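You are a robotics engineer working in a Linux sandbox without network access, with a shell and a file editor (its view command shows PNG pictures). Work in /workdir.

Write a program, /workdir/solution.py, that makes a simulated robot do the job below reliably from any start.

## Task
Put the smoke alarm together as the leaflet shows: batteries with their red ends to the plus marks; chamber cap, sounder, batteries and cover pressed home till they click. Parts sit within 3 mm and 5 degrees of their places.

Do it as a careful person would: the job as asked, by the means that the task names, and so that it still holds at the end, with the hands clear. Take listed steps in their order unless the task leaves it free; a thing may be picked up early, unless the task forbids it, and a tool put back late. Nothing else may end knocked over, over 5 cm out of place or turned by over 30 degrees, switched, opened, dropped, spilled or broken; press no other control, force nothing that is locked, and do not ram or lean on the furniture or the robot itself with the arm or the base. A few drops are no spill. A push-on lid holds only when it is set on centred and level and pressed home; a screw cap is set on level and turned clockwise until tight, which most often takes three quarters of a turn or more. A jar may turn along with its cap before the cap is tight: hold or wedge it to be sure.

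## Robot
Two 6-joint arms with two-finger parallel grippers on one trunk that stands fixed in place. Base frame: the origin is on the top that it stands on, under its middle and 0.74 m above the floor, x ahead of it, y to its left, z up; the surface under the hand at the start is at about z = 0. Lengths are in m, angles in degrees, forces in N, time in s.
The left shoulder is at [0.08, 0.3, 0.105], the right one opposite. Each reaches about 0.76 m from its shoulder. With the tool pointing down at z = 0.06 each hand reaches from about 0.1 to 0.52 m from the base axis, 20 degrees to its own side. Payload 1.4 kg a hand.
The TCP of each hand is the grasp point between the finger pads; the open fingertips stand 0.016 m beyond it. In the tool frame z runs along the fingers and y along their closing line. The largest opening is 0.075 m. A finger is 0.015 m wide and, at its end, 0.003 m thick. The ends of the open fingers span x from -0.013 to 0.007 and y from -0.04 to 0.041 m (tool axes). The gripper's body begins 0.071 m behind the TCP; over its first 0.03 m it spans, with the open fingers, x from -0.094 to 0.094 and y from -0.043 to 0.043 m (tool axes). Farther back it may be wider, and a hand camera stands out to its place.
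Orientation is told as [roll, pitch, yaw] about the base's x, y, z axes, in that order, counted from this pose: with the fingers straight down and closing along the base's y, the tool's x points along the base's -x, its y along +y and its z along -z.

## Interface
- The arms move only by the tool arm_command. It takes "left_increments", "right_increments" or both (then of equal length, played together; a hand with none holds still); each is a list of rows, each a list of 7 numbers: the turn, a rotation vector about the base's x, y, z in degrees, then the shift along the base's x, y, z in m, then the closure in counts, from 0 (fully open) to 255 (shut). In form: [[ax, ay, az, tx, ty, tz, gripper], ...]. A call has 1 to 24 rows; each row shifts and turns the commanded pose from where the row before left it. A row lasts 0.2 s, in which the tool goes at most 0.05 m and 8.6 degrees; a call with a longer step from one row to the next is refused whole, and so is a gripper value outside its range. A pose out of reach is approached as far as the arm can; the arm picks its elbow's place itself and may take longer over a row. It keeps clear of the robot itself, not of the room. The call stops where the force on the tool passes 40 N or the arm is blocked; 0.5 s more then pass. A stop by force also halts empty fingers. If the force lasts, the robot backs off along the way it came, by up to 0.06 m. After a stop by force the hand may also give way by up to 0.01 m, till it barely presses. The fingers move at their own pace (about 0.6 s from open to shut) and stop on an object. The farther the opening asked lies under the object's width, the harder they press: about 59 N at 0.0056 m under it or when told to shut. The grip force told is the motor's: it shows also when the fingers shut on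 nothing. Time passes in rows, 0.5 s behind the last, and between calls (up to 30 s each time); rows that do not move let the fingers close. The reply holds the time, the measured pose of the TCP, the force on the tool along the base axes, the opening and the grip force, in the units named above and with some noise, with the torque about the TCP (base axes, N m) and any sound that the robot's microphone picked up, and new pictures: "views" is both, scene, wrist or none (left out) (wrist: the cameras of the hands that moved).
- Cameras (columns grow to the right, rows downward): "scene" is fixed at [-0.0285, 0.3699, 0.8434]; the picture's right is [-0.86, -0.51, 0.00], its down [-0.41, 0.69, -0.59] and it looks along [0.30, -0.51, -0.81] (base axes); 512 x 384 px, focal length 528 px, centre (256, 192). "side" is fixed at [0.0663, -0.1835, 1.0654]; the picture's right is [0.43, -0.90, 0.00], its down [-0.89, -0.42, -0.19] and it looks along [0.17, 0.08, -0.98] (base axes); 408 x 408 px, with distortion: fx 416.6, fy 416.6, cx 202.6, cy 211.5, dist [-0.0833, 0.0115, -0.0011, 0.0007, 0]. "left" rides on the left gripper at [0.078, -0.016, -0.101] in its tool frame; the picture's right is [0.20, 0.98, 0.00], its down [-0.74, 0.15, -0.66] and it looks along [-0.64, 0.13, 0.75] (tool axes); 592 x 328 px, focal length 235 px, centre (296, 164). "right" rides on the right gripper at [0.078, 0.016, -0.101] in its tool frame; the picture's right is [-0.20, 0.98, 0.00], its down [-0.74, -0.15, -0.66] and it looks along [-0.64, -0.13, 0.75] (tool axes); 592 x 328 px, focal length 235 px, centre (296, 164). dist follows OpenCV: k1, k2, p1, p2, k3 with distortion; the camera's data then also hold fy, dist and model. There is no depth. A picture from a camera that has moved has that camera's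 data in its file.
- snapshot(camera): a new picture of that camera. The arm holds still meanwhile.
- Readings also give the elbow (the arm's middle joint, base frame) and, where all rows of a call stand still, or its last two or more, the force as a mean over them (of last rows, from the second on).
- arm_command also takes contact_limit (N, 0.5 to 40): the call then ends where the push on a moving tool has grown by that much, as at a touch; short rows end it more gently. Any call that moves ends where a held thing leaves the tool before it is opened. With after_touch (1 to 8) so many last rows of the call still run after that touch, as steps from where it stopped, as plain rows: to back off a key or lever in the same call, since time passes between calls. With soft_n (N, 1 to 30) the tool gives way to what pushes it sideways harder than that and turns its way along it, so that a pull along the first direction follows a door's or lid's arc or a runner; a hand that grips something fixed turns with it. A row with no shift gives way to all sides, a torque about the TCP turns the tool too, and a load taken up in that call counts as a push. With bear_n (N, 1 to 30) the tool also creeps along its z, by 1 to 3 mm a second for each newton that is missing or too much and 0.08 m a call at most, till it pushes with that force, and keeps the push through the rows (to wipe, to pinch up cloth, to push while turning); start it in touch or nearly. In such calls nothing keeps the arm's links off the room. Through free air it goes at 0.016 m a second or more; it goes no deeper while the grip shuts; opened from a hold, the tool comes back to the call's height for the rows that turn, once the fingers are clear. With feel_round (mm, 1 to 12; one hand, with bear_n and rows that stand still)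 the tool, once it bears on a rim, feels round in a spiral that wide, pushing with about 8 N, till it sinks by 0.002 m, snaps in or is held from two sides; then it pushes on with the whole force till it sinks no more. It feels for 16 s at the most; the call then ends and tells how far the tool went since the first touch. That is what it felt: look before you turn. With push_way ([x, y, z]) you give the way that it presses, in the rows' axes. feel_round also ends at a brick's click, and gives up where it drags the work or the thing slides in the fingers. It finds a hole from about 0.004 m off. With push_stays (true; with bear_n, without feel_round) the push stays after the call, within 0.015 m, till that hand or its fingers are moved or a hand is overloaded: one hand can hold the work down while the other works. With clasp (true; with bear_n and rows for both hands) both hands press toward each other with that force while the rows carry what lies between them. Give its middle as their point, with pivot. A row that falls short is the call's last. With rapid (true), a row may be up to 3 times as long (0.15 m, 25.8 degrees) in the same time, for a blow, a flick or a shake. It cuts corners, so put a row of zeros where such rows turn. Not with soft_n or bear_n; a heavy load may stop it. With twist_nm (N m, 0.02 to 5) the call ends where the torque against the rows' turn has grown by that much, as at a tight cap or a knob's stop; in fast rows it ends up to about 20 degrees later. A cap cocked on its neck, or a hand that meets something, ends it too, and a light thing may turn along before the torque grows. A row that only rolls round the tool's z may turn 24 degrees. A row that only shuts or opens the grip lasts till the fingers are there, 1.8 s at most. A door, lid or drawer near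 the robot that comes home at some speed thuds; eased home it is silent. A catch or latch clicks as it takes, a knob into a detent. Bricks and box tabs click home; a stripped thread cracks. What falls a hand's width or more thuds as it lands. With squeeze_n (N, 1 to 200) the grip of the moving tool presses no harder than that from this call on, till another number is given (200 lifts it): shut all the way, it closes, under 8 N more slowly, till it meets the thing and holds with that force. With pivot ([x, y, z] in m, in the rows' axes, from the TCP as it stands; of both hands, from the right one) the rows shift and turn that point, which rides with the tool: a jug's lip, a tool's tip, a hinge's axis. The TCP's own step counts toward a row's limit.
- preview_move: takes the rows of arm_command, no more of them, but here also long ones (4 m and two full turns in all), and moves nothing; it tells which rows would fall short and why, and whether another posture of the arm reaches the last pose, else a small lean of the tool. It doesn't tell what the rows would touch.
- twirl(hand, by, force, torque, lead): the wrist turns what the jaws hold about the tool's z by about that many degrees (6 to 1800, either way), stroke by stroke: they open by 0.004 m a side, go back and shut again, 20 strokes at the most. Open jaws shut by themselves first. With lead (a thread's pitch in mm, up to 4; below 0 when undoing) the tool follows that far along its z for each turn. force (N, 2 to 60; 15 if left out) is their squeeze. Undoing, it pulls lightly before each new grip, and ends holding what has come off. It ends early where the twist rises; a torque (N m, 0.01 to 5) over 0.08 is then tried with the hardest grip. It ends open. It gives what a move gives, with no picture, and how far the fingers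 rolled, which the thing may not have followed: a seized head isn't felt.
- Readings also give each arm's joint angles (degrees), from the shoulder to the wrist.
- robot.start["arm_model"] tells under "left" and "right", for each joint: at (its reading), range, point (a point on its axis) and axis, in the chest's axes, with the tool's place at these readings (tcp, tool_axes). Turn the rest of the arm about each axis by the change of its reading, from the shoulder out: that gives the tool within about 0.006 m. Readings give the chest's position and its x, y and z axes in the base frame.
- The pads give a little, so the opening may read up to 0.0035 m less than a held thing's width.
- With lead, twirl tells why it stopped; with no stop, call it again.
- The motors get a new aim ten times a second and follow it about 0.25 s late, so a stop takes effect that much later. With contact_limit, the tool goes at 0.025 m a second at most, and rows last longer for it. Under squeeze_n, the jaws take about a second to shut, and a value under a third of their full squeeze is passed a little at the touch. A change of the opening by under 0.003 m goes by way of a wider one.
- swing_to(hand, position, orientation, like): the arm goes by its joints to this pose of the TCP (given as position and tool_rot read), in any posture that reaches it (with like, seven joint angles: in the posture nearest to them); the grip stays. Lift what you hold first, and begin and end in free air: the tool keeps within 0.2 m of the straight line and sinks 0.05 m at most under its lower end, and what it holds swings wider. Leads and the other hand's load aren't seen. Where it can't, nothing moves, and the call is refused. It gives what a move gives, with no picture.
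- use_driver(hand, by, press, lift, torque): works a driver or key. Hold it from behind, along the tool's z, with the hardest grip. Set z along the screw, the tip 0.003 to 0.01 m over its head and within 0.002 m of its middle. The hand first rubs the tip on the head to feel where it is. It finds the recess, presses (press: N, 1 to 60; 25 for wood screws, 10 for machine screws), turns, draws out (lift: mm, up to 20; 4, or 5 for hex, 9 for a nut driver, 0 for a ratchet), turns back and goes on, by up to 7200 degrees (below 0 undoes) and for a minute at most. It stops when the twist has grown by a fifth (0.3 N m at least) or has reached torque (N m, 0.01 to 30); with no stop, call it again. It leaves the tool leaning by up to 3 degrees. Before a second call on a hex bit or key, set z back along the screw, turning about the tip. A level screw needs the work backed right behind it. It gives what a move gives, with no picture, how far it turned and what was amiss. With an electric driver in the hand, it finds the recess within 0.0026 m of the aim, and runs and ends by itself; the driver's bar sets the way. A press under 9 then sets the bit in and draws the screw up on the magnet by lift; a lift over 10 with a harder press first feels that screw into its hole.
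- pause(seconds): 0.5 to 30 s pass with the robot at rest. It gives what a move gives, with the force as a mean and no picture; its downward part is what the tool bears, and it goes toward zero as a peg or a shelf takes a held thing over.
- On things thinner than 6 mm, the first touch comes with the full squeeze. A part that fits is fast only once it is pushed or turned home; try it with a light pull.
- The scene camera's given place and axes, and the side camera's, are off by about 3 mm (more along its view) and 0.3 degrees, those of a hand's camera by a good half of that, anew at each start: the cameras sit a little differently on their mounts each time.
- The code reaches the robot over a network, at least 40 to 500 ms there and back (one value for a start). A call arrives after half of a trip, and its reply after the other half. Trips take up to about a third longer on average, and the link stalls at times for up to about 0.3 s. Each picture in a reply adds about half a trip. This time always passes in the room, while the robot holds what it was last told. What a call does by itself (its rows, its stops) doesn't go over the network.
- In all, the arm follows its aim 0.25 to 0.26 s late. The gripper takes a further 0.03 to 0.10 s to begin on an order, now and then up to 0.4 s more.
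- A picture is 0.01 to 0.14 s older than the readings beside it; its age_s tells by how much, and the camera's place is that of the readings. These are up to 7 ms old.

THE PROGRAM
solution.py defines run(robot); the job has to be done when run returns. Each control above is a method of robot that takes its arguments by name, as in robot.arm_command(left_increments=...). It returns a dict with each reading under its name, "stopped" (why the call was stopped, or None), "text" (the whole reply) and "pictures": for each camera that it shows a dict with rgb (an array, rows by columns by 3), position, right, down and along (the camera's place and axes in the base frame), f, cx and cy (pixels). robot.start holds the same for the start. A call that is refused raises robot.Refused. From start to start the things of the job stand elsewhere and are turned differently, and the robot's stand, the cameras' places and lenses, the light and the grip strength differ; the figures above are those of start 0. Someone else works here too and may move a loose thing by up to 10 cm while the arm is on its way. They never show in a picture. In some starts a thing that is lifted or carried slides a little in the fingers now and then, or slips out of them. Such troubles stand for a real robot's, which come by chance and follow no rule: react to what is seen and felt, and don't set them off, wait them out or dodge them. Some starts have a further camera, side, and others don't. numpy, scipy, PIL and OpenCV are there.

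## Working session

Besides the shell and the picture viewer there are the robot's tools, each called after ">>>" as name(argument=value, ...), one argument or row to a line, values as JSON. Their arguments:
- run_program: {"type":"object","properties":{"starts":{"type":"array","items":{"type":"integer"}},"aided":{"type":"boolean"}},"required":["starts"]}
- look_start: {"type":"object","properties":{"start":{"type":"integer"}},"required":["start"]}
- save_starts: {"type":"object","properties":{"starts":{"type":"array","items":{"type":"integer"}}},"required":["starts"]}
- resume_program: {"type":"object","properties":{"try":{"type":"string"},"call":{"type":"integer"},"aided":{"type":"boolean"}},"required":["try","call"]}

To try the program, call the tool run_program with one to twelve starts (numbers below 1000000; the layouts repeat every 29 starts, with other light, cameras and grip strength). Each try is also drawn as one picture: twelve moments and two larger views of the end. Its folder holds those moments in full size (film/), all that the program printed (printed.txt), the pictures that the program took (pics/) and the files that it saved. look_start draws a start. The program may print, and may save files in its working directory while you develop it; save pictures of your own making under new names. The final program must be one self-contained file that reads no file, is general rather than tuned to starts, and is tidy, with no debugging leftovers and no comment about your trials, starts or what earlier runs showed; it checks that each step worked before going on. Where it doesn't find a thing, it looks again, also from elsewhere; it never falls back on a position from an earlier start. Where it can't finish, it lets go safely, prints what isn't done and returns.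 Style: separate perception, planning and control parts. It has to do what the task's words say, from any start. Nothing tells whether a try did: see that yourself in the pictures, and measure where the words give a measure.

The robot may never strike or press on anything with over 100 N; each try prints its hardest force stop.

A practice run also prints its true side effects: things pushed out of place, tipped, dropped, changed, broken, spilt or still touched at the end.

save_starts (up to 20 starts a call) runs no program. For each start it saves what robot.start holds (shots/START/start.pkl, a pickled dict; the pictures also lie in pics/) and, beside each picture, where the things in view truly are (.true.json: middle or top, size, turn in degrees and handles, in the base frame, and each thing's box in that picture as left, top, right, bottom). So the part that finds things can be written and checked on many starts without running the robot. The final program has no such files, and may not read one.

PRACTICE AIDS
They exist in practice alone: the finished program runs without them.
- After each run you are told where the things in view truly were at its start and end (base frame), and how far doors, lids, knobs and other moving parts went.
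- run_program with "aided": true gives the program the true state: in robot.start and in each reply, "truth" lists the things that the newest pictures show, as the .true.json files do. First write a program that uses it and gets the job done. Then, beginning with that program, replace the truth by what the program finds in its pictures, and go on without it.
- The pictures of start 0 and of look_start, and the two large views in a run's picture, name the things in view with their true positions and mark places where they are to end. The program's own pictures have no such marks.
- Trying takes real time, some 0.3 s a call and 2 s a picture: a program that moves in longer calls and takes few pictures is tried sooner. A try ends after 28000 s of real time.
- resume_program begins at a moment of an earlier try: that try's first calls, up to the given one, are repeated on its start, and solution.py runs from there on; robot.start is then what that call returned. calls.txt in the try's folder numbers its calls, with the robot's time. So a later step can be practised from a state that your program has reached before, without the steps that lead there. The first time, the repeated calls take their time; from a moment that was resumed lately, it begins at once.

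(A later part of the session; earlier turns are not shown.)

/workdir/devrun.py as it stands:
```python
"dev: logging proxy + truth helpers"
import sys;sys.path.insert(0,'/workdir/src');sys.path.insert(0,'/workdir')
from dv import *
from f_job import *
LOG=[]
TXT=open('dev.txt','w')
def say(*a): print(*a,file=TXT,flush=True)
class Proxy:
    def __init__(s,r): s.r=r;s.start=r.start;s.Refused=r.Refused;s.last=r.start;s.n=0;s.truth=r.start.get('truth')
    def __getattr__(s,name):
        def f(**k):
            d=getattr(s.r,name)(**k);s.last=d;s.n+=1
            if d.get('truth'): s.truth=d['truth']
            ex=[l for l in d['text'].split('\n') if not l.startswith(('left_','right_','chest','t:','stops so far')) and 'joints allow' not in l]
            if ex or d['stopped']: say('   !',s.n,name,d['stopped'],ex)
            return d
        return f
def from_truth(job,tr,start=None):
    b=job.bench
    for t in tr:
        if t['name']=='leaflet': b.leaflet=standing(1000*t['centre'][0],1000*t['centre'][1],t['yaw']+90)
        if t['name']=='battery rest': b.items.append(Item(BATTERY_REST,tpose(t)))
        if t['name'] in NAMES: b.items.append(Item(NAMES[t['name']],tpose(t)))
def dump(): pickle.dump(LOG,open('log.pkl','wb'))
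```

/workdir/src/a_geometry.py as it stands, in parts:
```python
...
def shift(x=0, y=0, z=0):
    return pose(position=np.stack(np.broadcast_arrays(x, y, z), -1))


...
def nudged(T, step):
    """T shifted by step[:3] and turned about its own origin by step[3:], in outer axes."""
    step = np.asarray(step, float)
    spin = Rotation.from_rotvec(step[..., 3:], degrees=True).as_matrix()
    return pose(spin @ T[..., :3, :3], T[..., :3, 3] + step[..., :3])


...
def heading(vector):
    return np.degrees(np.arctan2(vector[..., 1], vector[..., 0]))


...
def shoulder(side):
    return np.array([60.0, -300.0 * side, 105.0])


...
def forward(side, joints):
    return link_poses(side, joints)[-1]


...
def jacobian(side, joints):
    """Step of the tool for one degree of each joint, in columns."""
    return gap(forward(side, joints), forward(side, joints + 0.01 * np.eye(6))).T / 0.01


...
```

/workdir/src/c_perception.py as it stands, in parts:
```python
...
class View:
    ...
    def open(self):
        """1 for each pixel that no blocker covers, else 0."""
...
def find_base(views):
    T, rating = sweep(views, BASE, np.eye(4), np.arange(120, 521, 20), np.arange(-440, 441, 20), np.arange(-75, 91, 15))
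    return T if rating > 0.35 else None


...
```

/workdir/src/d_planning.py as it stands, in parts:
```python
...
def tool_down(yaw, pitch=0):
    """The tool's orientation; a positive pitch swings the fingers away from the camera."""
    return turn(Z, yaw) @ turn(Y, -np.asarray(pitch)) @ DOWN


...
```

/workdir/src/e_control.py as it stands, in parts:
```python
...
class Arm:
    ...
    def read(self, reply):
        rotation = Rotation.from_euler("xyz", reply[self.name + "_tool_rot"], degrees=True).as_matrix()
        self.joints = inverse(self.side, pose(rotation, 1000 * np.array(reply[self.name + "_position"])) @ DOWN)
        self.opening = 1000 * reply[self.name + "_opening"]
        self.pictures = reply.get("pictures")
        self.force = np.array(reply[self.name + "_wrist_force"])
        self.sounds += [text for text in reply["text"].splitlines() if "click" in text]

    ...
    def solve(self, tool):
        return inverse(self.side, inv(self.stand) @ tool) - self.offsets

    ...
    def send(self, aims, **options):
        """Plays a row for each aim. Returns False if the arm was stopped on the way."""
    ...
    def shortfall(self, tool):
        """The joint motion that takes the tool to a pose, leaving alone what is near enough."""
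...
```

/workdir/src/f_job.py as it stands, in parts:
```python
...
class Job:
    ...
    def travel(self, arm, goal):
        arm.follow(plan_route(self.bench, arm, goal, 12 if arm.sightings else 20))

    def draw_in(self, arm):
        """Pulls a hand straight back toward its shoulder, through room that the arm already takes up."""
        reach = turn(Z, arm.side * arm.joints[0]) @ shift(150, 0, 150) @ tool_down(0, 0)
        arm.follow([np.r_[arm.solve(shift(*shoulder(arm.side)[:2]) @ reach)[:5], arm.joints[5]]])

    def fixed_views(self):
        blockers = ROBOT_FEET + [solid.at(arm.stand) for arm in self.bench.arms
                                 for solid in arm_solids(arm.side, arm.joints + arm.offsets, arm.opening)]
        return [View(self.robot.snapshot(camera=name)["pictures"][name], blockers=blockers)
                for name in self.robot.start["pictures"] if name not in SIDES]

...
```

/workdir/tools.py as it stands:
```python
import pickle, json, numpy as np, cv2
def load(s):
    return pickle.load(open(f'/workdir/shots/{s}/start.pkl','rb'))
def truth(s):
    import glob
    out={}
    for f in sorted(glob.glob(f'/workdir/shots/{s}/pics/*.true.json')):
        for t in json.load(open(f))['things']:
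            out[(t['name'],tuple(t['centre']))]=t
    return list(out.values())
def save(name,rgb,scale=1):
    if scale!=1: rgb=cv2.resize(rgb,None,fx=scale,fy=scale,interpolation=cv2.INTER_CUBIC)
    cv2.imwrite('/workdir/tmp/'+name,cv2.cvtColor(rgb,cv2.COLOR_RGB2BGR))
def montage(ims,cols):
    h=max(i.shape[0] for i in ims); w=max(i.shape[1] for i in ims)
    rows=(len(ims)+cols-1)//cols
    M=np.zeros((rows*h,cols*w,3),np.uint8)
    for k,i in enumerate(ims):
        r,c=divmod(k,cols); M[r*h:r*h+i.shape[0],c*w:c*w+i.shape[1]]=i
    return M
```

>>> run_program(
  starts=[4,10],
  aided=true,
)

```text
start 4: the program ran to its end; ended at 364 s after 419 calls; force stops 0; side effects: none; picture: runs/010_start4/film.png
truly, at the start (base frame, m): circuit board middle [0.48, 0.015, 0.013], turned 166.0 degrees; insect screen middle [0.144, -0.084, 0.005], turned -27.0 degrees; red test plunger middle [0.457, -0.073, 0.022], turned 55.0 degrees; chamber cap middle [0.343, 0.083, 0.006], turned -125.0 degrees; sounder middle [0.328, 0.151, 0.008], turned -165.0 degrees; blue battery middle [0.282, -0.044, 0.007], turned 102.0 degrees; blue battery middle [0.126, -0.156, 0.007], turned 21.0 degrees; alarm cover middle [0.379, -0.525, 0.027], turned -91.0 degrees; battery rest middle [0.265, -0.375, 0.006], turned -90.0 degrees; leaflet middle [0.618, -0.268, 0.133], turned -90.0 degrees
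truly, at the end (base frame, m): circuit board middle [0.48, 0.015, 0.013], turned 166.0 degrees; insect screen middle [0.144, -0.084, 0.005], turned -27.0 degrees; red test plunger middle [0.457, -0.073, 0.022], turned 55.0 degrees; chamber cap middle [0.343, 0.083, 0.006], turned -125.0 degrees; sounder middle [0.328, 0.151, 0.008], turned -165.0 degrees; blue battery middle [0.282, -0.044, 0.007], turned 102.0 degrees; blue battery middle [0.126, -0.156, 0.007], turned 21.0 degrees; alarm cover middle [0.379, -0.525, 0.027], turned -91.0 degrees; battery rest middle [0.265, -0.375, 0.006], turned -90.0 degrees; leaflet middle [0.618, -0.268, 0.133], turned -90.0 degrees

start 10: the program ran to its end; ended at 385 s after 419 calls; force stops 0; side effects: none; picture: runs/010_start10/film.png
truly, at the start (base frame, m): circuit board middle [0.218, 0.448, 0.013], turned 26.0 degrees; insect screen middle [0.279, 0.357, 0.005], turned 91.0 degrees; red test plunger middle [0.44, 0.423, 0.022], turned 62.0 degrees; chamber cap middle [0.416, 0.351, 0.006], turned -22.0 degrees; sounder middle [0.435, 0.262, 0.008], turned 80.0 degrees; blue battery middle [0.176, 0.334, 0.007], turned 135.0 degrees; blue battery middle [0.136, 0.03, 0.007], turned -4.0 degrees; alarm cover middle [0.318, -0.146, 0.027], turned 178.0 degrees; leaflet middle [0.577, 0.119, 0.133], turned -93.0 degrees; battery rest middle [0.265, 0.025, 0.006], turned -90.0 degrees; white pizza box lid flap middle [0.21, -0.682, 0.002], turned to 0.0 degrees (shut 90.0, open 0.0)
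truly, at the end (base frame, m): circuit board middle [0.218, 0.448, 0.013], turned 26.0 degrees; insect screen middle [0.279, 0.357, 0.005], turned 91.0 degrees; red test plunger middle [0.44, 0.423, 0.022], turned 62.0 degrees; chamber cap middle [0.416, 0.351, 0.006], turned -22.0 degrees; sounder middle [0.435, 0.262, 0.008], turned 80.0 degrees; blue battery middle [0.176, 0.334, 0.007], turned 135.0 degrees; blue battery middle [0.136, 0.03, 0.007], turned -4.0 degrees; alarm cover middle [0.318, -0.146, 0.027], turned 178.0 degrees; battery rest middle [0.265, 0.025, 0.006], turned -90.0 degrees; leaflet middle [0.577, 0.119, 0.133], turned -93.0 degrees; white pizza box lid flap middle [0.21, -0.682, 0.002], turned to 0.0 degrees (shut 90.0, open 0.0)
truly, parts that move: white pizza box lid flap turns from 90 (shut) to 0 (open) degrees: 0 at the start, 0 to 0 on the way, 0 at the end
```

```bash
cd /workdir; cat > t.py <<'E'
from dv import *
import matplotlib; matplotlib.use('Agg'); import matplotlib.pyplot as P
f,ax=P.subplots(2,6,figsize=(18,8))
for r,(s,side) in enumerate(((4,1),(10,-1))):
    L=pickle.load(open(f'runs/010_start{s}/log.pkl','rb'))
    for j in range(6):
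        D=[l for l in L if l[0]==('ramp',j)]
        A=np.array([l[1] for l in D]);Q=np.array([l[2] for l in D])
        T=forward(side,Q);J=jacobian(side,Q[0]);dq=(T[:,:3,3]-T[0,:3,3])@J[:3,j]/(J[:3,j]@J[:3,j])+Q[0,j]
        ax[r,j].plot(A[:,j]-A[0,j],dq-A[0,j],'.-');ax[r,j].plot(A[:,j]-A[0,j],Q[:,j]-A[0,j],'r,');ax[r,j].grid()
        print(s,j,'others range',np.ptp(Q,axis=0),'off',(A-Q).mean(0))
        print('   ',[(l[0][0][0]+str(l[0][2]),round(l[1][j]-A[0,j],1),round(l[1][j]-l[2][j],2)) for l in L if l[0][0] in('step',) and l[0][1]==j])
        print('   hold',[round(l[1][j]-l[2][j],2) for l in L if l[0][0] in('hold',) and l[0][1]==j])
P.tight_layout();P.savefig('tmp/a.png',dpi=70)
E
rm -f tmp/a.png; python3 t.py | sed 's/np.float64//g'
```

```text
Traceback (most recent call last):
  File "/workdir/t.py", line 2, in <module>
    import matplotlib; matplotlib.use('Agg'); import matplotlib.pyplot as P
    ^^^^^^^^^^^^^^^^^
ModuleNotFoundError: No module named 'matplotlib'
```

View /workdir/tmp/a.png

```text
The path /workdir/tmp/a.png does not exist. Please provide a valid path.
```

```bash
cd /workdir; cat > t.py <<'E'
from dv import *
for r,(s,side) in enumerate(((4,1),(10,-1))):
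    L=pickle.load(open(f'runs/010_start{s}/log.pkl','rb'))
    for j in range(6):
        D=[l for l in L if l[0]==('ramp',j)]
        A=np.array([l[1] for l in D]);Q=np.array([l[2] for l in D])
        T=forward(side,Q);J=jacobian(side,Q[0]);dq=Q[:,j]
        print(s,j,'others range',np.ptp(Q,axis=0),'off',(A-Q).mean(0))
        print('  lag',' '.join('%d'%round(100*x) for x in (A[:,j]-dq)))
        print('  step',' '.join('%d:%.1f>%d'%(l[0][2],l[1][j]-A[0,j],100*(l[1][j]-l[2][j])) for l in L if l[0][0] in('step',) and l[0][1]==j),'| hold',' '.join('%d'%(100*(l[1][j]-l[2][j])) for l in L if l[0][0] in('hold',) and l[0][1]==j))
E
python3 t.py
```

```text
4 0 others range [2.35 0.26 0.45 0.62 0.2  0.38] off [ 0.03  0.2  -0.05 -0.25  0.01 -0.19]
  lag 30 23 40 5 23 16 31 36 22 30 37 25 7 2 -9 -14 -28 -41 -22 -32 -26 -37 -24 -35 -46 -45 -36 -48 -40 -29 -32 -20 -11 2 10 16 31 31 20 24 16 31 15 30 25 23 36 33 28 18 33
  step 1:-1.5>-26 1:1.5>25 4:-1.5>-33 4:1.5>19 12:-1.5>-26 12:1.5>25 1:-0.3>-32 1:1.5>22 6:0.0>-29 | hold -24 25 -33 19 -26 26 -32 24 -28
4 1 others range [0.28 1.83 0.32 0.35 0.22 0.22] off [-0.17  0.02  0.04 -0.12 -0.01 -0.01]
  lag 13 28 42 56 71 85 48 62 78 94 49 33 17 3 -12 -24 -32 -54 -71 -52 -67 -81 -99 -78 -97 -71 -92 -90 -97 -90 -96 -55 -39 -29 -13 -3 12 25 40 53 67 85 21 36 49 60 84 36 52 67 85
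  step 1:-1.5>-74 1:1.5>66 4:-1.5>-92 4:1.5>65 12:-1.5>-75 12:1.5>76 1:-0.3>-67 1:1.5>82 6:0.0>-53 | hold -55 68 -84 66 -76 76 -65 82 -56
4 2 others range [0.3  0.3  2.4  0.31 0.23 0.2 ] off [-0.03 -0.4   0.1  -0.16  0.01  0.06]
  lag 6 22 27 52 64 47 58 36 53 40 51 37 19 4 0 -17 -24 -45 -15 -10 -31 -44 -28 -48 -45 -32 -45 -44 -57 -45 -36 -21 -7 4 19 28 29 40 42 26 43 48 40 60 28 40 36 35 24 26 24
  step 1:-1.5>-68 1:1.5>42 4:-1.5>-38 4:1.5>81 12:-1.5>-34 12:1.5>61 1:-0.3>-65 1:1.5>46 6:0.0>-38 | hold -76 41 -40 81 -36 59 -63 46 -45
4 3 others range [0.3  0.16 0.37 2.12 0.13 0.17] off [ 0.03 -0.16 -0.26 -0.06  0.05  0.06]
  lag -13 2 17 10 -3 10 27 17 33 26 41 26 6 -12 -30 -5 -21 -36 -53 -51 -69 -56 -47 -75 -61 -72 -71 -40 -38 -52 -70 -44 -28 -13 -9 17 10 18 24 39 57 19 35 51 17 16 32 47 10 24 39
  step 1:-1.5>-49 1:1.5>6 4:-1.5>-52 4:1.5>45 12:-1.5>-58 12:1.5>55 1:-0.3>-34 1:1.5>21 6:0.0>-58 | hold -51 6 -55 45 -49 55 -35 22 -61
4 4 others range [0.33 0.18 0.22 0.63 2.2  0.14] off [ 0.04 -0.08 -0.03 -0.2   0.12  0.08]
  lag 0 15 30 45 60 36 51 56 71 26 41 26 11 6 -9 -24 -39 -14 -29 -44 -29 -44 -39 -54 -39 -24 -39 -24 -39 -34 -49 -34 -19 -4 11 26 11 26 41 46 61 36 41 56 61 76 41 46 61 76 31
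  step 1:-1.5>-48 1:1.5>41 4:-1.5>-28 4:1.5>41 12:-1.5>-48 12:1.5>61 1:-0.3>-28 1:1.5>21 6:0.0>-48 | hold -48 41 -39 41 -48 61 -28 21 -48
4 5 others range [0.29 0.2  0.26 0.15 0.42 2.39] off [-0.03 -0.09  0.14 -0.2  -0.2   0.01]
  lag 9 24 34 57 72 87 32 34 50 65 7 2 -21 -37 -36 -50 -65 -80 -46 -61 -76 -91 -42 -59 -74 -43 -58 -73 -27 -39 -54 -39 -24 -9 3 15 30 29 49 63 62 35 28 43 58 28 43 58 73 24 39
  step 1:-1.5>-49 1:1.5>25 4:-1.5>-54 4:1.5>62 12:-1.5>-51 12:1.5>61 1:-0.3>-44 1:1.5>15 6:0.0>-31 | hold -51 25 -54 62 -51 61 -44 15 -27
10 0 others range [2.61 0.17 0.23 0.47 0.3  0.96] off [ 0.07  0.22 -0.2  -0.02  0.36 -0.1 ]
  lag -2 0 11 16 30 20 22 36 27 21 36 21 10 -3 -16 -21 -23 -36 -46 -41 -47 -48 -21 -24 -29 -28 -27 -18 -21 -21 -11 3 8 13 19 27 37 52 48 62 51 43 48 39 36 4 10 19 19 22 28
  step 1:-1.5>-34 1:1.5>45 4:-1.5>-30 4:1.5>45 12:-1.5>-23 12:1.5>31 1:-0.3>-18 1:1.5>38 6:0.0>-16 | hold -32 43 -31 44 -21 29 -16 39 -16
10 1 others range [0.33 1.84 0.44 0.56 0.13 0.26] off [-0.18 -0.03 -0.11  0.13  0.19  0.02]
  lag 4 16 27 46 62 36 50 57 78 54 64 50 30 13 -2 -15 -23 -42 -56 -73 -81 -80 -91 -107 -89 -106 -92 -100 -97 -112 -92 -76 -61 -32 -14 -4 11 26 40 56 67 63 57 74 39 27 42 49 66 30 42
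  step 1:-1.5>-115 1:1.5>76 4:-1.5>-57 4:1.5>70 12:-1.5>-94 12:1.5>54 1:-0.3>-127 1:1.5>52 6:0.0>-61 | hold -119 67 -57 62 -94 51 -122 50 -59
10 2 others range [0.27 0.23 2.51 0.36 0.12 0.21] off [-0.14 -0.45 -0.01  0.16  0.08 -0.07]
  lag -13 4 17 4 15 27 19 29 44 24 23 12 -4 -14 -28 -37 -28 -41 -47 -35 -47 -18 -30 -48 -23 -37 -20 -22 -43 -39 -34 -11 -3 10 10 -5 10 18 28 38 16 8 21 36 5 20 28 41 30 12 25
  step 1:-1.5>-75 1:1.5>37 4:-1.5>-46 4:1.5>12 12:-1.5>-52 12:1.5>43 1:-0.3>-35 1:1.5>46 6:0.0>-51 | hold -66 27 -49 -2 -54 43 -36 40 -38
10 3 others range [0.24 0.2  0.55 2.69 0.04 0.15] off [-0.2  -0.31 -0.15  0.3   0.01 -0.02]
  lag 14 25 40 62 48 72 66 65 78 90 37 22 8 -7 -21 6 -9 -22 14 -8 -24 -30 -8 -31 -37 11 -4 -17 -32 6 6 18 33 47 28 40 55 41 55 68 55 67 66 81 76 66 81 71 49 39 53
  step 1:-1.5>-19 1:1.5>90 4:-1.5>-11 4:1.5>77 12:-1.5>-3 12:1.5>73 1:-0.3>-18 1:1.5>32 6:0.0>-24 | hold 15 89 -21 77 -3 73 -18 23 -24
10 4 others range [0.31 0.16 0.26 0.49 1.7  0.25] off [-0.19 -0.26 -0.06  0.01 -0.04 -0.01]
  lag 1 16 21 46 61 16 31 46 61 36 51 36 21 6 1 -14 -29 -44 -39 -44 -59 -54 -49 -64 -79 -54 -69 -84 -79 -84 -99 -74 -59 -44 -29 -14 1 -14 1 16 31 36 51 26 41 56 71 36 51 66 41
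  step 1:-1.5>-48 1:1.5>30 4:-1.5>-49 4:1.5>20 12:-1.5>-49 12:1.5>40 1:-0.3>-59 1:1.5>40 6:0.0>-38 | hold -48 30 -59 20 -49 40 -59 40 -48
10 5 others range [0.27 0.15 0.26 0.29 0.31 2.07] off [-0.24 -0.23 -0.07  0.26 -0.29 -0.11]
  lag -10 5 20 23 37 52 43 37 52 18 33 19 -9 -27 -39 -39 -52 -62 -77 -47 -62 -58 -77 -81 -83 -46 -61 -76 -91 -60 -75 -60 -45 -40 -25 -9 8 23 31 42 46 12 27 42 57 -7 17 32 38 26 42
  step 1:-1.5>-51 1:1.5>27 4:-1.5>-44 4:1.5>24 12:-1.5>-72 12:1.5>23 1:-0.3>-63 1:1.5>16 6:0.0>-55 | hold -48 28 -44 27 -72 21 -67 11 -55
```

```bash
cd /workdir; cat > t.py <<'E'
from dv import *
L=pickle.load(open(f'runs/010_start10/log.pkl','rb'))
for j in (0,1,4):
    D=[l for l in L if l[0]==('ramp',j)]
    A=np.array([l[1] for l in D]);Q=np.array([l[2] for l in D])
    print(A[0])
    for k in range(6): print(k,' '.join('%3d'%round(100*x) for x in (Q[:,k]-A[0,k])))
    T=forward(-1,Q);G=gap(forward(-1,A),T)
    for k in range(3): print('xyz'[k],' '.join('%3d'%round(10*x) for x in G[:,k]))
print([l[4] for l in L[:10]])
E
python3 t.py
```

```text
[18.59  9.42 97.09 72.33 90.4  -0.65]
0   2  15  19  29  30  55  68  69  93 114 114 114 110 108 106  96  83  81  76  56  47  33  -9 -21 -31 -47 -63 -87 -99 -114 -139 -138 -128 -118 -109 -102 -97 -97 -78 -77 -51 -28 -18   6  24  71  80  86 101 113 122
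1 -29 -23 -31 -28 -26 -24 -23 -23 -28 -20 -20 -20 -20 -22 -21 -17 -23 -21 -25 -21 -21 -19 -21 -23 -17 -18 -16 -25 -19 -16 -21 -25 -24 -28 -23 -18 -19 -19 -22 -26 -21 -13 -21 -15 -18 -27 -28 -17 -23 -16 -15
2  31  25  31  28  23  18  18  17  27  16  16  16  16  23  21  19  19  17  22  15  25  18  17  17  12  13  16  21  19  10  19  24  23  27  23  20  21  21  22  25  24   8  18  15  18  23  26  19  21  15  20
3  23  22  15  15  18  21  21  21  15  19  19  19  19  14  14  -7  -1  -1 -12  -9   1   6  -1   1   0   0  -4  -1  -5   0  -3  -4  -3  -4  -5  -7  -7  -7  -5  -4  -7   1 -11  -4  -5 -21 -23  -7 -14  -4 -11
4 -50 -50 -50 -50 -50 -50 -51 -51 -51 -51 -51 -51 -51 -41 -41 -41 -41 -41 -41 -41 -21 -21 -31 -32 -31 -31 -31 -31 -31 -32 -31 -31 -31 -31 -31 -31 -31 -31 -31 -31 -31 -31 -31 -31 -31 -21 -21 -21 -21 -21 -21
5  85  69  72  43  44  49  11  13  16  18  18  18   3  12  10  10  -4   4   9   0  10   7  -5  -7   3  -3   0  -3  -5 -11  -6  -5  -4  -4  -5   1  -3  -3  -5  -4   2   6   6   0   7   4   4  -1   5   6   5
x -29 -26 -24 -22 -18 -19 -18 -15 -19 -16 -14 -16 -18 -20 -22 -13 -15 -17 -16 -13 -20 -20 -13 -14 -12 -13 -12 -14 -12 -10 -11 -11 -10 -11  -8  -5  -3  -1  -3  -3  -2   0   1  -2  -3  -3  -3  -4  -3  -3  -2
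y -13 -12  -7  -3   2  -3   1   7   4  -1   6  -1  -4  -8 -14 -20 -19 -25 -31 -29 -24 -25 -16 -17 -21 -19 -19 -14 -16 -16 -11  -4  -2   1   3   6  10  17  16  23  17  12  14  11   9  -4  -1   5   4   5   8
z   3   2   3   3   4   5   5   5   3   4   4   4   4   2   2   0   3   3   2   3   0   2   3   4   3   3   1   3   1   3   2   2   2   2   1   0   0   0   1   2   0   3   2   1   1   2   1   0   1   1  -2
[18.59  9.42 97.09 72.33 90.4  -0.65]
0  15  23  18  19  17  28  18  21  15  40  22  17  20  18  19  16  16  21  13  14  18  21  12   9  11  11  11  10  10  10  11  10  10  21  11   7   7  24  21  25  15  27  27  27  29  13  24  13  15  19  26
1  -4  -1   3  -1  -2  39  40  48  42  81  86  85  90  92  92  90  83  87  86  88  81  65  61  62  29  31   2  -5 -23 -23 -58 -59 -59 -73 -76 -71 -71 -71 -70 -71 -67 -48 -27 -29  21  48  48  56  54 105 108
2   8  16  10  16  17   9  10   9  27  17  24  25  19  16  16  14  20  -2   1  -2   5  -4   0  -6  -1  -4  -9  -2 -13 -13 -16 -13 -13  21  23  16  20  22  22  19  19  20  20  23  26  20  18  15  17  28  24
3  -9 -10  -9 -20 -20  -3 -16 -13 -44 -23 -35 -35 -24 -24 -13 -19 -18 -10  -2  -2  -1  -6  -6   9  -3   8  12   2   1   1  -1  -3  -3 -23 -22 -21 -34 -26 -28 -23 -27 -17 -19 -19 -12 -13 -11  -6 -17  -9  -8
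4 -22 -11 -21 -21 -21 -11 -21 -21 -21 -20 -20 -20 -20 -20 -20 -20 -20 -10 -20 -20 -20 -21 -21 -21 -21 -21 -21 -21 -22 -22 -22 -22 -22 -22 -22 -22 -23 -12 -12 -12 -12 -12 -12 -12 -11 -21 -21 -21 -21 -10 -10
5 -12   6   2   2   1   1   2   4  -1   4  -4   1  -7   2   2 -10 -10  -5 -13 -12  -8   4  -4  -8  -6  -6  -6  -6  -6  -6  -5  -7  -7  -6  -6  -9 -10  -3  -5  -1  -1   1   0   1  12   6   7   7   8   3   9
x  -3  -8  -6  -4  -4  -8  -3  -4   2  -6  -1  -1  -3  -2  -6  -2  -5   1  -3  -2  -5   0   0  -3  -1  -3  -3  -2   4   4   5   5   5  -4  -4  -1   2  -4  -3  -4  -1  -8  -7  -8 -12  -7  -9  -8  -5 -12 -12
y -12 -13 -14 -15 -14 -15 -15 -16 -15 -25 -17 -15 -15 -15 -14 -13 -12 -14 -11 -12 -13 -17 -12  -9 -11 -10 -10 -11 -13 -13 -14 -13 -13 -16 -10  -9 -10 -14 -13 -15 -11 -15 -15 -15 -15 -11 -16 -11 -13  -9 -13
z  -2   1   8  13  20  13  17  21  22  16  17  10   5  -2  -8 -13 -19 -19 -25 -32 -38 -35 -41 -45 -40 -45 -37 -44 -38 -45 -35 -29 -22 -24 -16  -9  -5   2   8  16  21  20  17  23   7   4  11  16  22   2   9
[18.59  9.42 97.09 72.33 90.4  -0.65]
0  17  17  10   3   4  29  21  10  10  14  14  28  23  23  26  18  32  32  34  24  27  20  16  15  24  11  27  33  31  19  18  23  12   7  17  11  11  27  22  17   7  12  14  11  22  22  11  24  16  16  21
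1  24  24  24  19  22  22  22  23  23  27  27  29  29  29  29  25  26  26  27  28  24  22  25  24  26  32  26  26  28  30  27  29  30  34  28  29  29  26  24  23  28  28  28  23  27  27  23  28  25  25  32
2  16  16  12  16  13  15  18  17  17  11  11   7   7   7   9  11  10  10   8   9  11  14  10  11   9   3   4   4   9   4   5   3   4  -8  -7  -6  -6  -4   1   3   0   1   0   3   0   0   3  -7  -1  -1  -4
3  25  25   8   9  10   6   4   4   4   6   6   7   6   6  -4  -2  -2  -2  -1  -3  -2  -2  -1  -1  -1  -1   5   5  -2   1   3   3   1   9   4   2   2   3 -10 -10  -3  -3  -3 -22 -13 -13 -22 -17 -20 -20 -25
4  -1  -1   9  -1  -1  59  59  59  59  99  99  99  99  99  89  89  89  89  69  59  59  39  19  19  19 -21 -21 -21 -41 -51 -51 -61 -61 -61 -61 -61 -61 -31 -31 -31 -31 -21 -21  19  19  19  19  69  69  69 109
5  -9  -9  -6 -14 -13   2  -5  -6  -6  -2  -2   2  -4  -4   0  -9  -4  -4   7  -2   1   4   0  -2   7   5   1   6   5   2   1   7   6   0   0   5   5  11   5  10  11   5   7   5   6   6   5   8   9   9   5
x -18 -20 -11 -15 -15 -14 -15 -14 -16 -12 -13 -13 -11  -9  -6  -4  -5  -4  -4  -2  -2  -3  -2   0   0   2  -1  -1   0   3   3   1   2   3   2   1   0  -2   0  -1  -2  -4  -5   3  -2  -3  -1   3   1   0   5
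y  -2  -6  -7  -9 -15 -15 -15 -14 -18 -14 -18 -21 -14 -10 -12  -3  -6  -1  -4   2   5   7   7  12  11  10   8   9   8  15  20  10  11   9   0  -2  -7 -10 -12 -14 -13 -16 -21 -15 -24 -28 -28 -25 -25 -29 -25
z -15 -15 -15 -14 -14 -15 -16 -16 -17 -16 -16 -16 -16 -15 -16 -15 -15 -15 -15 -16 -15 -15 -15 -15 -15 -16 -13 -13 -16 -15 -14 -14 -15 -12 -10 -11 -11 -10 -12 -12 -13 -13 -13 -13 -13 -13 -13 -11 -13 -13 -15
[10.4, 11.2, 12.0, 12.8, 13.6, 14.4, 15.2, 16.0, 16.8, 17.6]
```

```bash
cd /workdir; cat > t.py <<'E'
from dv import *
for s,side in ((4,1),(10,-1)):
  L=pickle.load(open(f'runs/010_start{s}/log.pkl','rb'))
  for j in range(6):
    D=[l for l in L if l[0]==('ramp',j)]
    A=np.array([l[1] for l in D]);Q=np.array([l[2] for l in D]);J=jacobian(side,Q[0])
    tau=np.array([J[:3].T@l[5]*180/np.pi/1000+J[3:].T@l[6] for l in D])
    lag=(A-Q)[:,j];c=np.polyfit(lag,tau[:,j],1)
    print(s,j,'fit',c,'res',np.std(tau[:,j]-np.polyval(c,lag)).round(2))
    if j in (1,):
      print(' lag',' '.join('%3d'%round(100*x) for x in lag))
      print(' tau',' '.join('%3d'%round(100*x/c[0]) for x in tau[:,j]))
E
python3 t.py; python3 -c "
from tools import *
import json
print(json.dumps(load(4)['arm_model']['right'])[:1500])"
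```

```text
4 0 fit [-0.4  -0.01] res 0.12
4 1 fit [-0.22  0.04] res 0.18
 lag  13  28  42  56  71  85  48  62  78  94  49  33  17   3 -12 -24 -32 -54 -71 -52 -67 -81 -99 -78 -97 -71 -92 -90 -97 -90 -96 -55 -39 -29 -13  -3  12  25  40  53  67  85  21  36  49  60  84  36  52  67  85
 tau  16   3 147 -69  56  80 -39   2 -37 218 127  58 -21 -122  56  -7 -99 -164 -105  26 -32  12 -127 -118 -266 -53 -194 -167 -160 -96  -9  67 -21 -26 -57 -47 -160  78 232   7  33  27 -83  69 -153 -19  71 -48  14  14 178
4 2 fit [-1.03 -0.11] res 0.54
4 3 fit [-0.2  -0.01] res 0.28
4 4 fit [-0.09  0.01] res 0.09
4 5 fit [-0.06 -0.01] res 0.04
10 0 fit [-0.5   0.04] res 0.16
10 1 fit [-0.1   0.13] res 0.22
 lag   4  16  27  46  62  36  50  57  78  54  64  50  30  13  -2 -15 -23 -42 -56 -73 -81 -80 -91 -107 -89 -106 -92 -100 -97 -112 -92 -76 -61 -32 -14  -4  11  26  40  56  67  63  57  74  39  27  42  49  66  30  42
 tau  56 -584 -397  -3 -144 -337  85   5 245 -523  21 179 -128 -66 -479 -28 -297 145 -171 -164 -247 -391 -132 -559 -49 -494 -422 -193 -58 -186 124 -70 -44 -506 -272 308 298  32 -48 108 224 -219  99 -256 -260 -576 -183 -43  67 -256 -208
10 2 fit [-1.67 -0.16] res 0.54
10 3 fit [-0.32  0.16] res 0.28
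10 4 fit [-0.06 -0.01] res 0.08
10 5 fit [-0.06 -0.01] res 0.04
{"at": [0.46, 26.36, 0.0, 71.78, 83.03, 89.66, 0.77], "range": [[-148.0, 173.0], [-88.0, 118.0], [0.0, 0.0], [2.0, 175.0], [-88.0, 88.0], [2.0, 178.0], [-118.0, 118.0]], "point": [[0.06, -0.3, -0.0409], [0.08, -0.2998, 0.0], [0.08, -0.2998, 0.0], [0.1972, -0.2989, 0.2366], [0.4482, -0.2969, 0.2613], [0.4862, -0.2966, 0.1865], [0.446, -0.2967, 0.152]], "axis": [[0.0, 0.0, 1.0], [-0.008, 1.0, 0.0], [0.0, 0.0, 0.0], [-0.008, 1.0, 0.0], [-0.008, 1.0, 0.0], [-0.9998, -0.008, 0.0204], [-0.0204, 0.0059, -0.9998]], "slides": [false, false, false, false, false, false, false], "tcp": [0.3993, -0.2957, 0.0219], "tool_axes": [[-0.9998, 0.0055, 0.0204], [0.0056, 1.0, 0.0057], [-0.0204, 0.0059, -0.9998]]}
```

```bash
cd /workdir; cat > t.py <<'E'
from dv import *
for s,side in ((10,-1),):
  L=pickle.load(open(f'runs/010_start{s}/log.pkl','rb'))
  for j in (1,2,4):
    D=[l for l in L if l[0]==('ramp',j)]
    A=np.array([l[1] for l in D]);Q=np.array([l[2] for l in D]);J=jacobian(side,Q[0])
    tau=np.array([J[:3].T@l[5]*180/np.pi/1000+J[3:].T@l[6] for l in D])
    print(j);print('aim  ',' '.join('%4d'%round(100*x) for x in A[:36,j]-A[0,j]))
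    for k in range(5):
      print(k,'lag',' '.join('%4d'%round(100*x) for x in (A-Q)[:36,k]))
      print(k,'tau',' '.join('%4d'%round(-100*x) for x in tau[:36,k]))
E
python3 t.py; sed -n 20,30p runs/010_start10/calls.txt | cut -c1-400
```

```text
1
aim      0   15   30   45   60   75   90  105  120  135  150  135  120  105   90   75   60   45   30   15    0  -15  -30  -45  -60  -75  -90 -105 -120 -135 -150 -135 -120 -105  -90  -75
0 lag  -15  -23  -18  -19  -17  -28  -18  -21  -15  -40  -22  -17  -20  -18  -19  -16  -16  -21  -13  -14  -18  -21  -12   -9  -11  -11  -11  -10  -10  -10  -11  -10  -10  -21  -11   -7
0 tau   -3  -32  -21    8  -20   -5  -17   11  -12   -5  -24  -11   -2  -14  -13   -9  -11   19  -10    9   -4   18  -23  -20  -16   -6   13    1  -12   31   -2   19    7   -3   -3   -2
1 lag    4   16   27   46   62   36   50   57   78   54   64   50   30   13   -2  -15  -23  -42  -56  -73  -81  -80  -91 -107  -89 -106  -92 -100  -97 -112  -92  -76  -61  -32  -14   -4
1 tau    5  -57  -39    0  -14  -33    8    1   24  -51    2   18  -13   -7  -47   -3  -29   14  -17  -16  -24  -38  -13  -55   -5  -48  -41  -19   -6  -18   12   -7   -4  -50  -27   30
2 lag   -8  -16  -10  -16  -17   -9  -10   -9  -27  -17  -24  -25  -19  -16  -16  -14  -20    2   -1    2   -5    4    0    6    1    4    9    2   13   13   16   13   13  -21  -23  -16
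2 tau   -9 -108  -75  -49  -46  -85   31  -42   23 -126  -59  -30  -54  -60 -126   -7  -59   78    3   -9  -36  -13    7  -23   54  -48  -44   22    1    5   80   59   47 -136  -30   23
3 lag    9   10    9   20   20    3   16   13   44   23   35   35   24   24   13   19   18   10    2    2    1    6    6   -9    3   -8  -12   -2   -1   -1    1    3    3   23   22   21
3 tau  -13  -49  -32  -44  -31  -44   15  -40   -5  -66  -59  -40  -37  -49  -74   -4  -27   55   17    3  -10   26   19   34   56    0   -4   40   11   22   64   59   47  -79   -4   -7
4 lag   22   11   21   21   21   11   21   21   21   20   20   20   20   20   20   20   20   10   20   20   20   21   21   21   21   21   21   21   22   22   22   22   22   22   22   22
4 tau    1   19   13   -2    9    9    7   -5   11    5   18   15    1    9    5    5   11  -10   10   -1    5  -12   15   11   13    5  -10   -1    8  -21    3  -12   -3    3   -2    0
2
aim      0   15   30   45   60   75   90  105  120  135  150  135  120  105   90   75   60   45   30   15    0  -15  -30  -45  -60  -75  -90 -105 -120 -135 -150 -135 -120 -105  -90  -75
0 lag   -9   -7  -12  -17  -16  -12  -16  -13  -13  -10  -14  -12   -7   -7  -27  -22   -4  -19  -13   -9  -21  -17  -18  -26  -24  -21  -25  -28  -18  -27  -24   -2   -7   -6  -10  -14
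0 tau    6  -12    9   21  -19  -25  -18   -6  -17  -19  -23   -2    7  -23   40   -1    8   10   -8    7  -11   -6  -22   12   18    9   26  -16  -15   36    2  -17    6  -15   10  -12
1 lag  -59  -54  -50  -47  -49  -52  -51  -50  -50  -54  -44  -45  -46  -50  -48  -50  -40  -48  -49  -42  -41  -45  -45  -41  -48  -45  -51  -48  -44  -44  -38  -46  -41  -42  -42  -40
1 tau    2  -19   15   25    2    2   42   31   45   -1  -11   -6  -31  -46  -43  -21   22   -7  -38  -47  -26  -25  -42  -53  -31  -46  -23  -12  -55  -50   13   -6   43   16   28   24
2 lag  -13    4   17    4   15   27   19   29   44   24   23   12   -4  -14  -28  -37  -28  -41  -47  -35  -47  -18  -30  -48  -23  -37  -20  -22  -43  -39  -34  -11   -3   10   10   -5
2 tau   73  -83   55  104   28   59   97  101   90   -2   48   24  -21  -97  -97  -57  104  -14  -85 -122  -18  -71  -86  -49  -58  -81  -32  -10  -94  -80   54   32  130   81   88   82
3 lag   27   10    9   24   19   15   17   11   11   20   26   13   15    4   11    8   23   29   22   27   33   13   10   20    6   12   -3   20   12   13   17    7   19   13   18   15
3 tau   64  -53   32   69   27   53   45   67   44   -2   52   32    9  -46  -48  -26   76   -6  -42  -64   12  -40  -40    4  -23  -33   -6    0  -38  -27   39   37   79   60   54   54
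4 lag   11   11   11   10   10   10   10   10   10   10   10   10   10   10   10   10   10   10   10   11    1    1    1    1    1    1    1    2    2    2    2   12   12   12   12   12
4 tau   -4    9   -3  -14   14   16   10    4   11   12   14   -2    0   18  -21    2   -6   -3    6   -4    7    1   16   -3   -8   -2  -15    8   11  -16    2   10   -3    8   -5    3
4
aim      0   15   30   45   60   75   90  105  120  135  150  135  120  105   90   75   60   45   30   15    0  -15  -30  -45  -60  -75  -90 -105 -120 -135 -150 -135 -120 -105  -90  -75
0 lag  -17  -17  -10   -3   -4  -29  -21  -10  -10  -14  -14  -28  -23  -23  -26  -18  -32  -32  -34  -24  -27  -20  -16  -15  -24  -11  -27  -33  -31  -19  -18  -23  -12   -7  -17  -11
0 tau  -15    5    2   -1  -13   -2   -3  -15   -4  -21  -14   11   21   15   19   -2   12   -5   18   16    2    7   13   21  -17   -1    2    3   -6    6  -32   -5    7  -26   20   -3
1 lag  -24  -24  -24  -19  -22  -22  -22  -23  -23  -27  -27  -29  -29  -29  -29  -25  -26  -26  -27  -28  -24  -22  -25  -24  -26  -32  -26  -26  -28  -30  -27  -29  -30  -34  -28  -29
1 tau   15   -4   -9    4   -6   17   21   13  -19  -12   15   -9    4   13   17   13  -17    5   60  -11  -41  -33  -13    3  -32  -17  -21  -17  -48  -10  -44  -29  -16  -46   -3  -21
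2 lag  -16  -16  -12  -16  -13  -15  -18  -17  -17  -11  -11   -7   -7   -7   -9  -11  -10  -10   -8   -9  -11  -14  -10  -11   -9   -3   -4   -4   -9   -4   -5   -3   -4    8    7    6
2 tau   18  -13    6  -35   -4    1    7   -5  -26  -10   28   -4   -6    1   35    0  -23  -13  110    4  -26  -70  -50  -31  -57  -25  -25   -3 -118  -35 -106  -53  -67  -82    3   -6
3 lag  -25  -25   -8   -9  -10   -6   -4   -4   -4   -6   -6   -7   -6   -6    4    2    2    2    1    3    2    2    1    1    1    1   -5   -5    2   -1   -3   -3   -1   -9   -4   -2
3 tau    2  -12   13  -38    1  -16  -18  -17  -10    0    9    1  -11  -11    9  -14  -13  -20   46   10   11  -35  -35  -32  -22   -7   -2   14  -66  -24  -57  -24  -49  -34    0   11
4 lag    1   16   21   46   61   16   31   46   61   36   51   36   21    6    1  -14  -29  -44  -39  -44  -59  -54  -49  -64  -79  -54  -69  -84  -79  -84  -99  -74  -59  -44  -29  -14
4 tau    9   -6    0    5   10    5    4   11    1   11   11    1  -11   -5  -16    1   -8    2  -16  -14   -2   -7   -7  -10    8   -2   -8  -11   -1   -9   16   -2   -7   12  -16   -1
20 21.9 s arm_command
21 22.7 s arm_command
22 23.5 s arm_command
23 24.3 s arm_command
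24 25.1 s arm_command
25 25.9 s arm_command
26 26.7 s arm_command
27 27.5 s arm_command
28 28.4 s arm_command
29 29.2 s arm_command
30 30.0 s arm_command
```

```bash
cd /workdir
cat > solution.py <<'E'
import sys; sys.path.insert(0,'/workdir')
from devrun import *
def run(robot):
    R=Proxy(robot);job=Job(R);from_truth(job,robot.start['truth']);b=job.bench
    rg=np.random.default_rng(0)
    try:
        for a in b.arms: job.draw_in(a)
        V=job.fixed_views();b.base=find_base(V)
        a=min(b.arms,key=lambda a:norm(shoulder(a.side)-b.base[:3,3]))
        be=heading(b.base[:3,3]-shoulder(a.side))
        T=b.base@shift(0,0,110)@tool_down(be-heading(b.base[:3,0]))
        job.travel(a,a.solve(T))
        H=[]
        for i in range(14): a.send([a.aim]);H.append(gap(T,a.tool)[:3])
        say('hold',*np.array(H).T)
        H=[]
        for i in range(8): R.pause(seconds=1);a.read(R.last);H.append(gap(T,a.tool)[:3])
        say('pause',*np.array(H).T)
        L=np.array([[-.28,-.75,-.47,-.4,-.42,-.45],[.28,.6,.45,.42,.4,.35]])
        def step(T2,mode):
            way=a.shortfall(T2);lag=a.aim-a.joints;q=a.joints+way
            if mode=='int': aims=[a.aim+way]
            elif mode=='fixed': aims=[np.where(way>0,q+L[1],np.where(way<0,q+L[0],a.aim))]
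            elif mode in('max','maxslow'):
                aims=[q+np.where(way>0,np.maximum(L[1]*.8,lag),np.where(way<0,np.minimum(L[0]*.8,lag),lag))]
                if mode=='maxslow': aims=list(np.linspace(a.aim,aims[0],6)[1:])
            elif mode=='dither':
                c=q+L.mean(0)+a.bias;w=(L[1]-L[0])/2
                aims=[c+w*k for k in (1.5,-1.4,1.3,-1.2,1.1,-1,.8,-.6,0)]
            a.send(aims+[aims[-1]])
            if mode=='dither': a.bias=a.bias+.5*(q-a.joints)
        a.bias=np.zeros(6)
        for mode in('int','fixed','max','maxslow','dither'):
            E=[]
            for k in range(10):
                T2=nudged(T,np.r_[rg.normal(0,1.5,3),0,0,0]);o=[]
                for i in range(4): step(T2,mode);o.append(gap(T2,a.tool))
                E.append(o)
            E=np.array(E);say(mode,'xy rms',np.sqrt((E[...,:2]**2).sum(-1).mean(0)),'z',np.sqrt((E[...,2]**2).mean(0)),'best',np.sort(norm(E[...,:2],axis=-1).min(1)),'rot',norm(E[...,3:],axis=-1).mean())
            E=[]
            for k in range(10):
                T2=shift(z=-3*k)@T;step(T2,mode);E.append(gap(T2,a.tool)[:3])
            say('  down',*np.array(E).T)
            step(T,'fixed')
        for rep in range(2):
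            a.send([a.aim]*3,bear_n=5);say('bear',gap(T,a.tool),R.last['text']);a.aim=a.joints;step(T,'fixed')
    finally: dump()
E
```

```text
(no output)
```

>>> run_program(
  starts=[4,10],
  aided=true,
)

```text
start 4: the program ran to its end; ended at 403 s after 286 calls; force stops 0; side effects: none; picture: runs/011_start4/film.png
truly, at the start (base frame, m): circuit board middle [0.48, 0.015, 0.013], turned 166.0 degrees; insect screen middle [0.144, -0.084, 0.005], turned -27.0 degrees; red test plunger middle [0.457, -0.073, 0.022], turned 55.0 degrees; chamber cap middle [0.343, 0.083, 0.006], turned -125.0 degrees; sounder middle [0.328, 0.151, 0.008], turned -165.0 degrees; blue battery middle [0.282, -0.044, 0.007], turned 102.0 degrees; blue battery middle [0.126, -0.156, 0.007], turned 21.0 degrees; alarm cover middle [0.379, -0.525, 0.027], turned -91.0 degrees; battery rest middle [0.265, -0.375, 0.006], turned -90.0 degrees; leaflet middle [0.618, -0.268, 0.133], turned -90.0 degrees
truly, at the end (base frame, m): circuit board middle [0.48, 0.015, 0.013], turned 166.0 degrees; insect screen middle [0.144, -0.084, 0.005], turned -27.0 degrees; red test plunger middle [0.457, -0.073, 0.022], turned 55.0 degrees; chamber cap middle [0.343, 0.083, 0.006], turned -125.0 degrees; sounder middle [0.328, 0.151, 0.008], turned -165.0 degrees; blue battery middle [0.282, -0.044, 0.007], turned 102.0 degrees; blue battery middle [0.126, -0.156, 0.007], turned 21.0 degrees; alarm cover middle [0.379, -0.525, 0.027], turned -91.0 degrees; battery rest middle [0.265, -0.375, 0.006], turned -90.0 degrees; leaflet middle [0.618, -0.268, 0.133], turned -90.0 degrees

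start 10: the program ran to its end; ended at 417 s after 286 calls; force stops 0; side effects: none; picture: runs/011_start10/film.png
truly, at the start (base frame, m): circuit board middle [0.218, 0.448, 0.013], turned 26.0 degrees; insect screen middle [0.279, 0.357, 0.005], turned 91.0 degrees; red test plunger middle [0.44, 0.423, 0.022], turned 62.0 degrees; chamber cap middle [0.416, 0.351, 0.006], turned -22.0 degrees; sounder middle [0.435, 0.262, 0.008], turned 80.0 degrees; blue battery middle [0.176, 0.334, 0.007], turned 135.0 degrees; blue battery middle [0.136, 0.03, 0.007], turned -4.0 degrees; alarm cover middle [0.318, -0.146, 0.027], turned 178.0 degrees; leaflet middle [0.577, 0.119, 0.133], turned -93.0 degrees; battery rest middle [0.265, 0.025, 0.006], turned -90.0 degrees; white pizza box lid flap middle [0.21, -0.682, 0.002], turned to 0.0 degrees (shut 90.0, open 0.0)
truly, at the end (base frame, m): circuit board middle [0.218, 0.448, 0.013], turned 26.0 degrees; insect screen middle [0.279, 0.357, 0.005], turned 91.0 degrees; red test plunger middle [0.44, 0.423, 0.022], turned 62.0 degrees; chamber cap middle [0.416, 0.351, 0.006], turned -22.0 degrees; sounder middle [0.435, 0.262, 0.008], turned 80.0 degrees; blue battery middle [0.176, 0.334, 0.007], turned 135.0 degrees; blue battery middle [0.136, 0.03, 0.007], turned -4.0 degrees; alarm cover middle [0.318, -0.146, 0.027], turned 178.0 degrees; battery rest middle [0.265, 0.025, 0.006], turned -90.0 degrees; leaflet middle [0.577, 0.119, 0.133], turned -93.0 degrees; white pizza box lid flap middle [0.21, -0.682, 0.002], turned to 0.0 degrees (shut 90.0, open 0.0)
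truly, parts that move: white pizza box lid flap turns from 90 (shut) to 0 (open) degrees: 0 at the start, 0 to 0 on the way, 0 at the end
```

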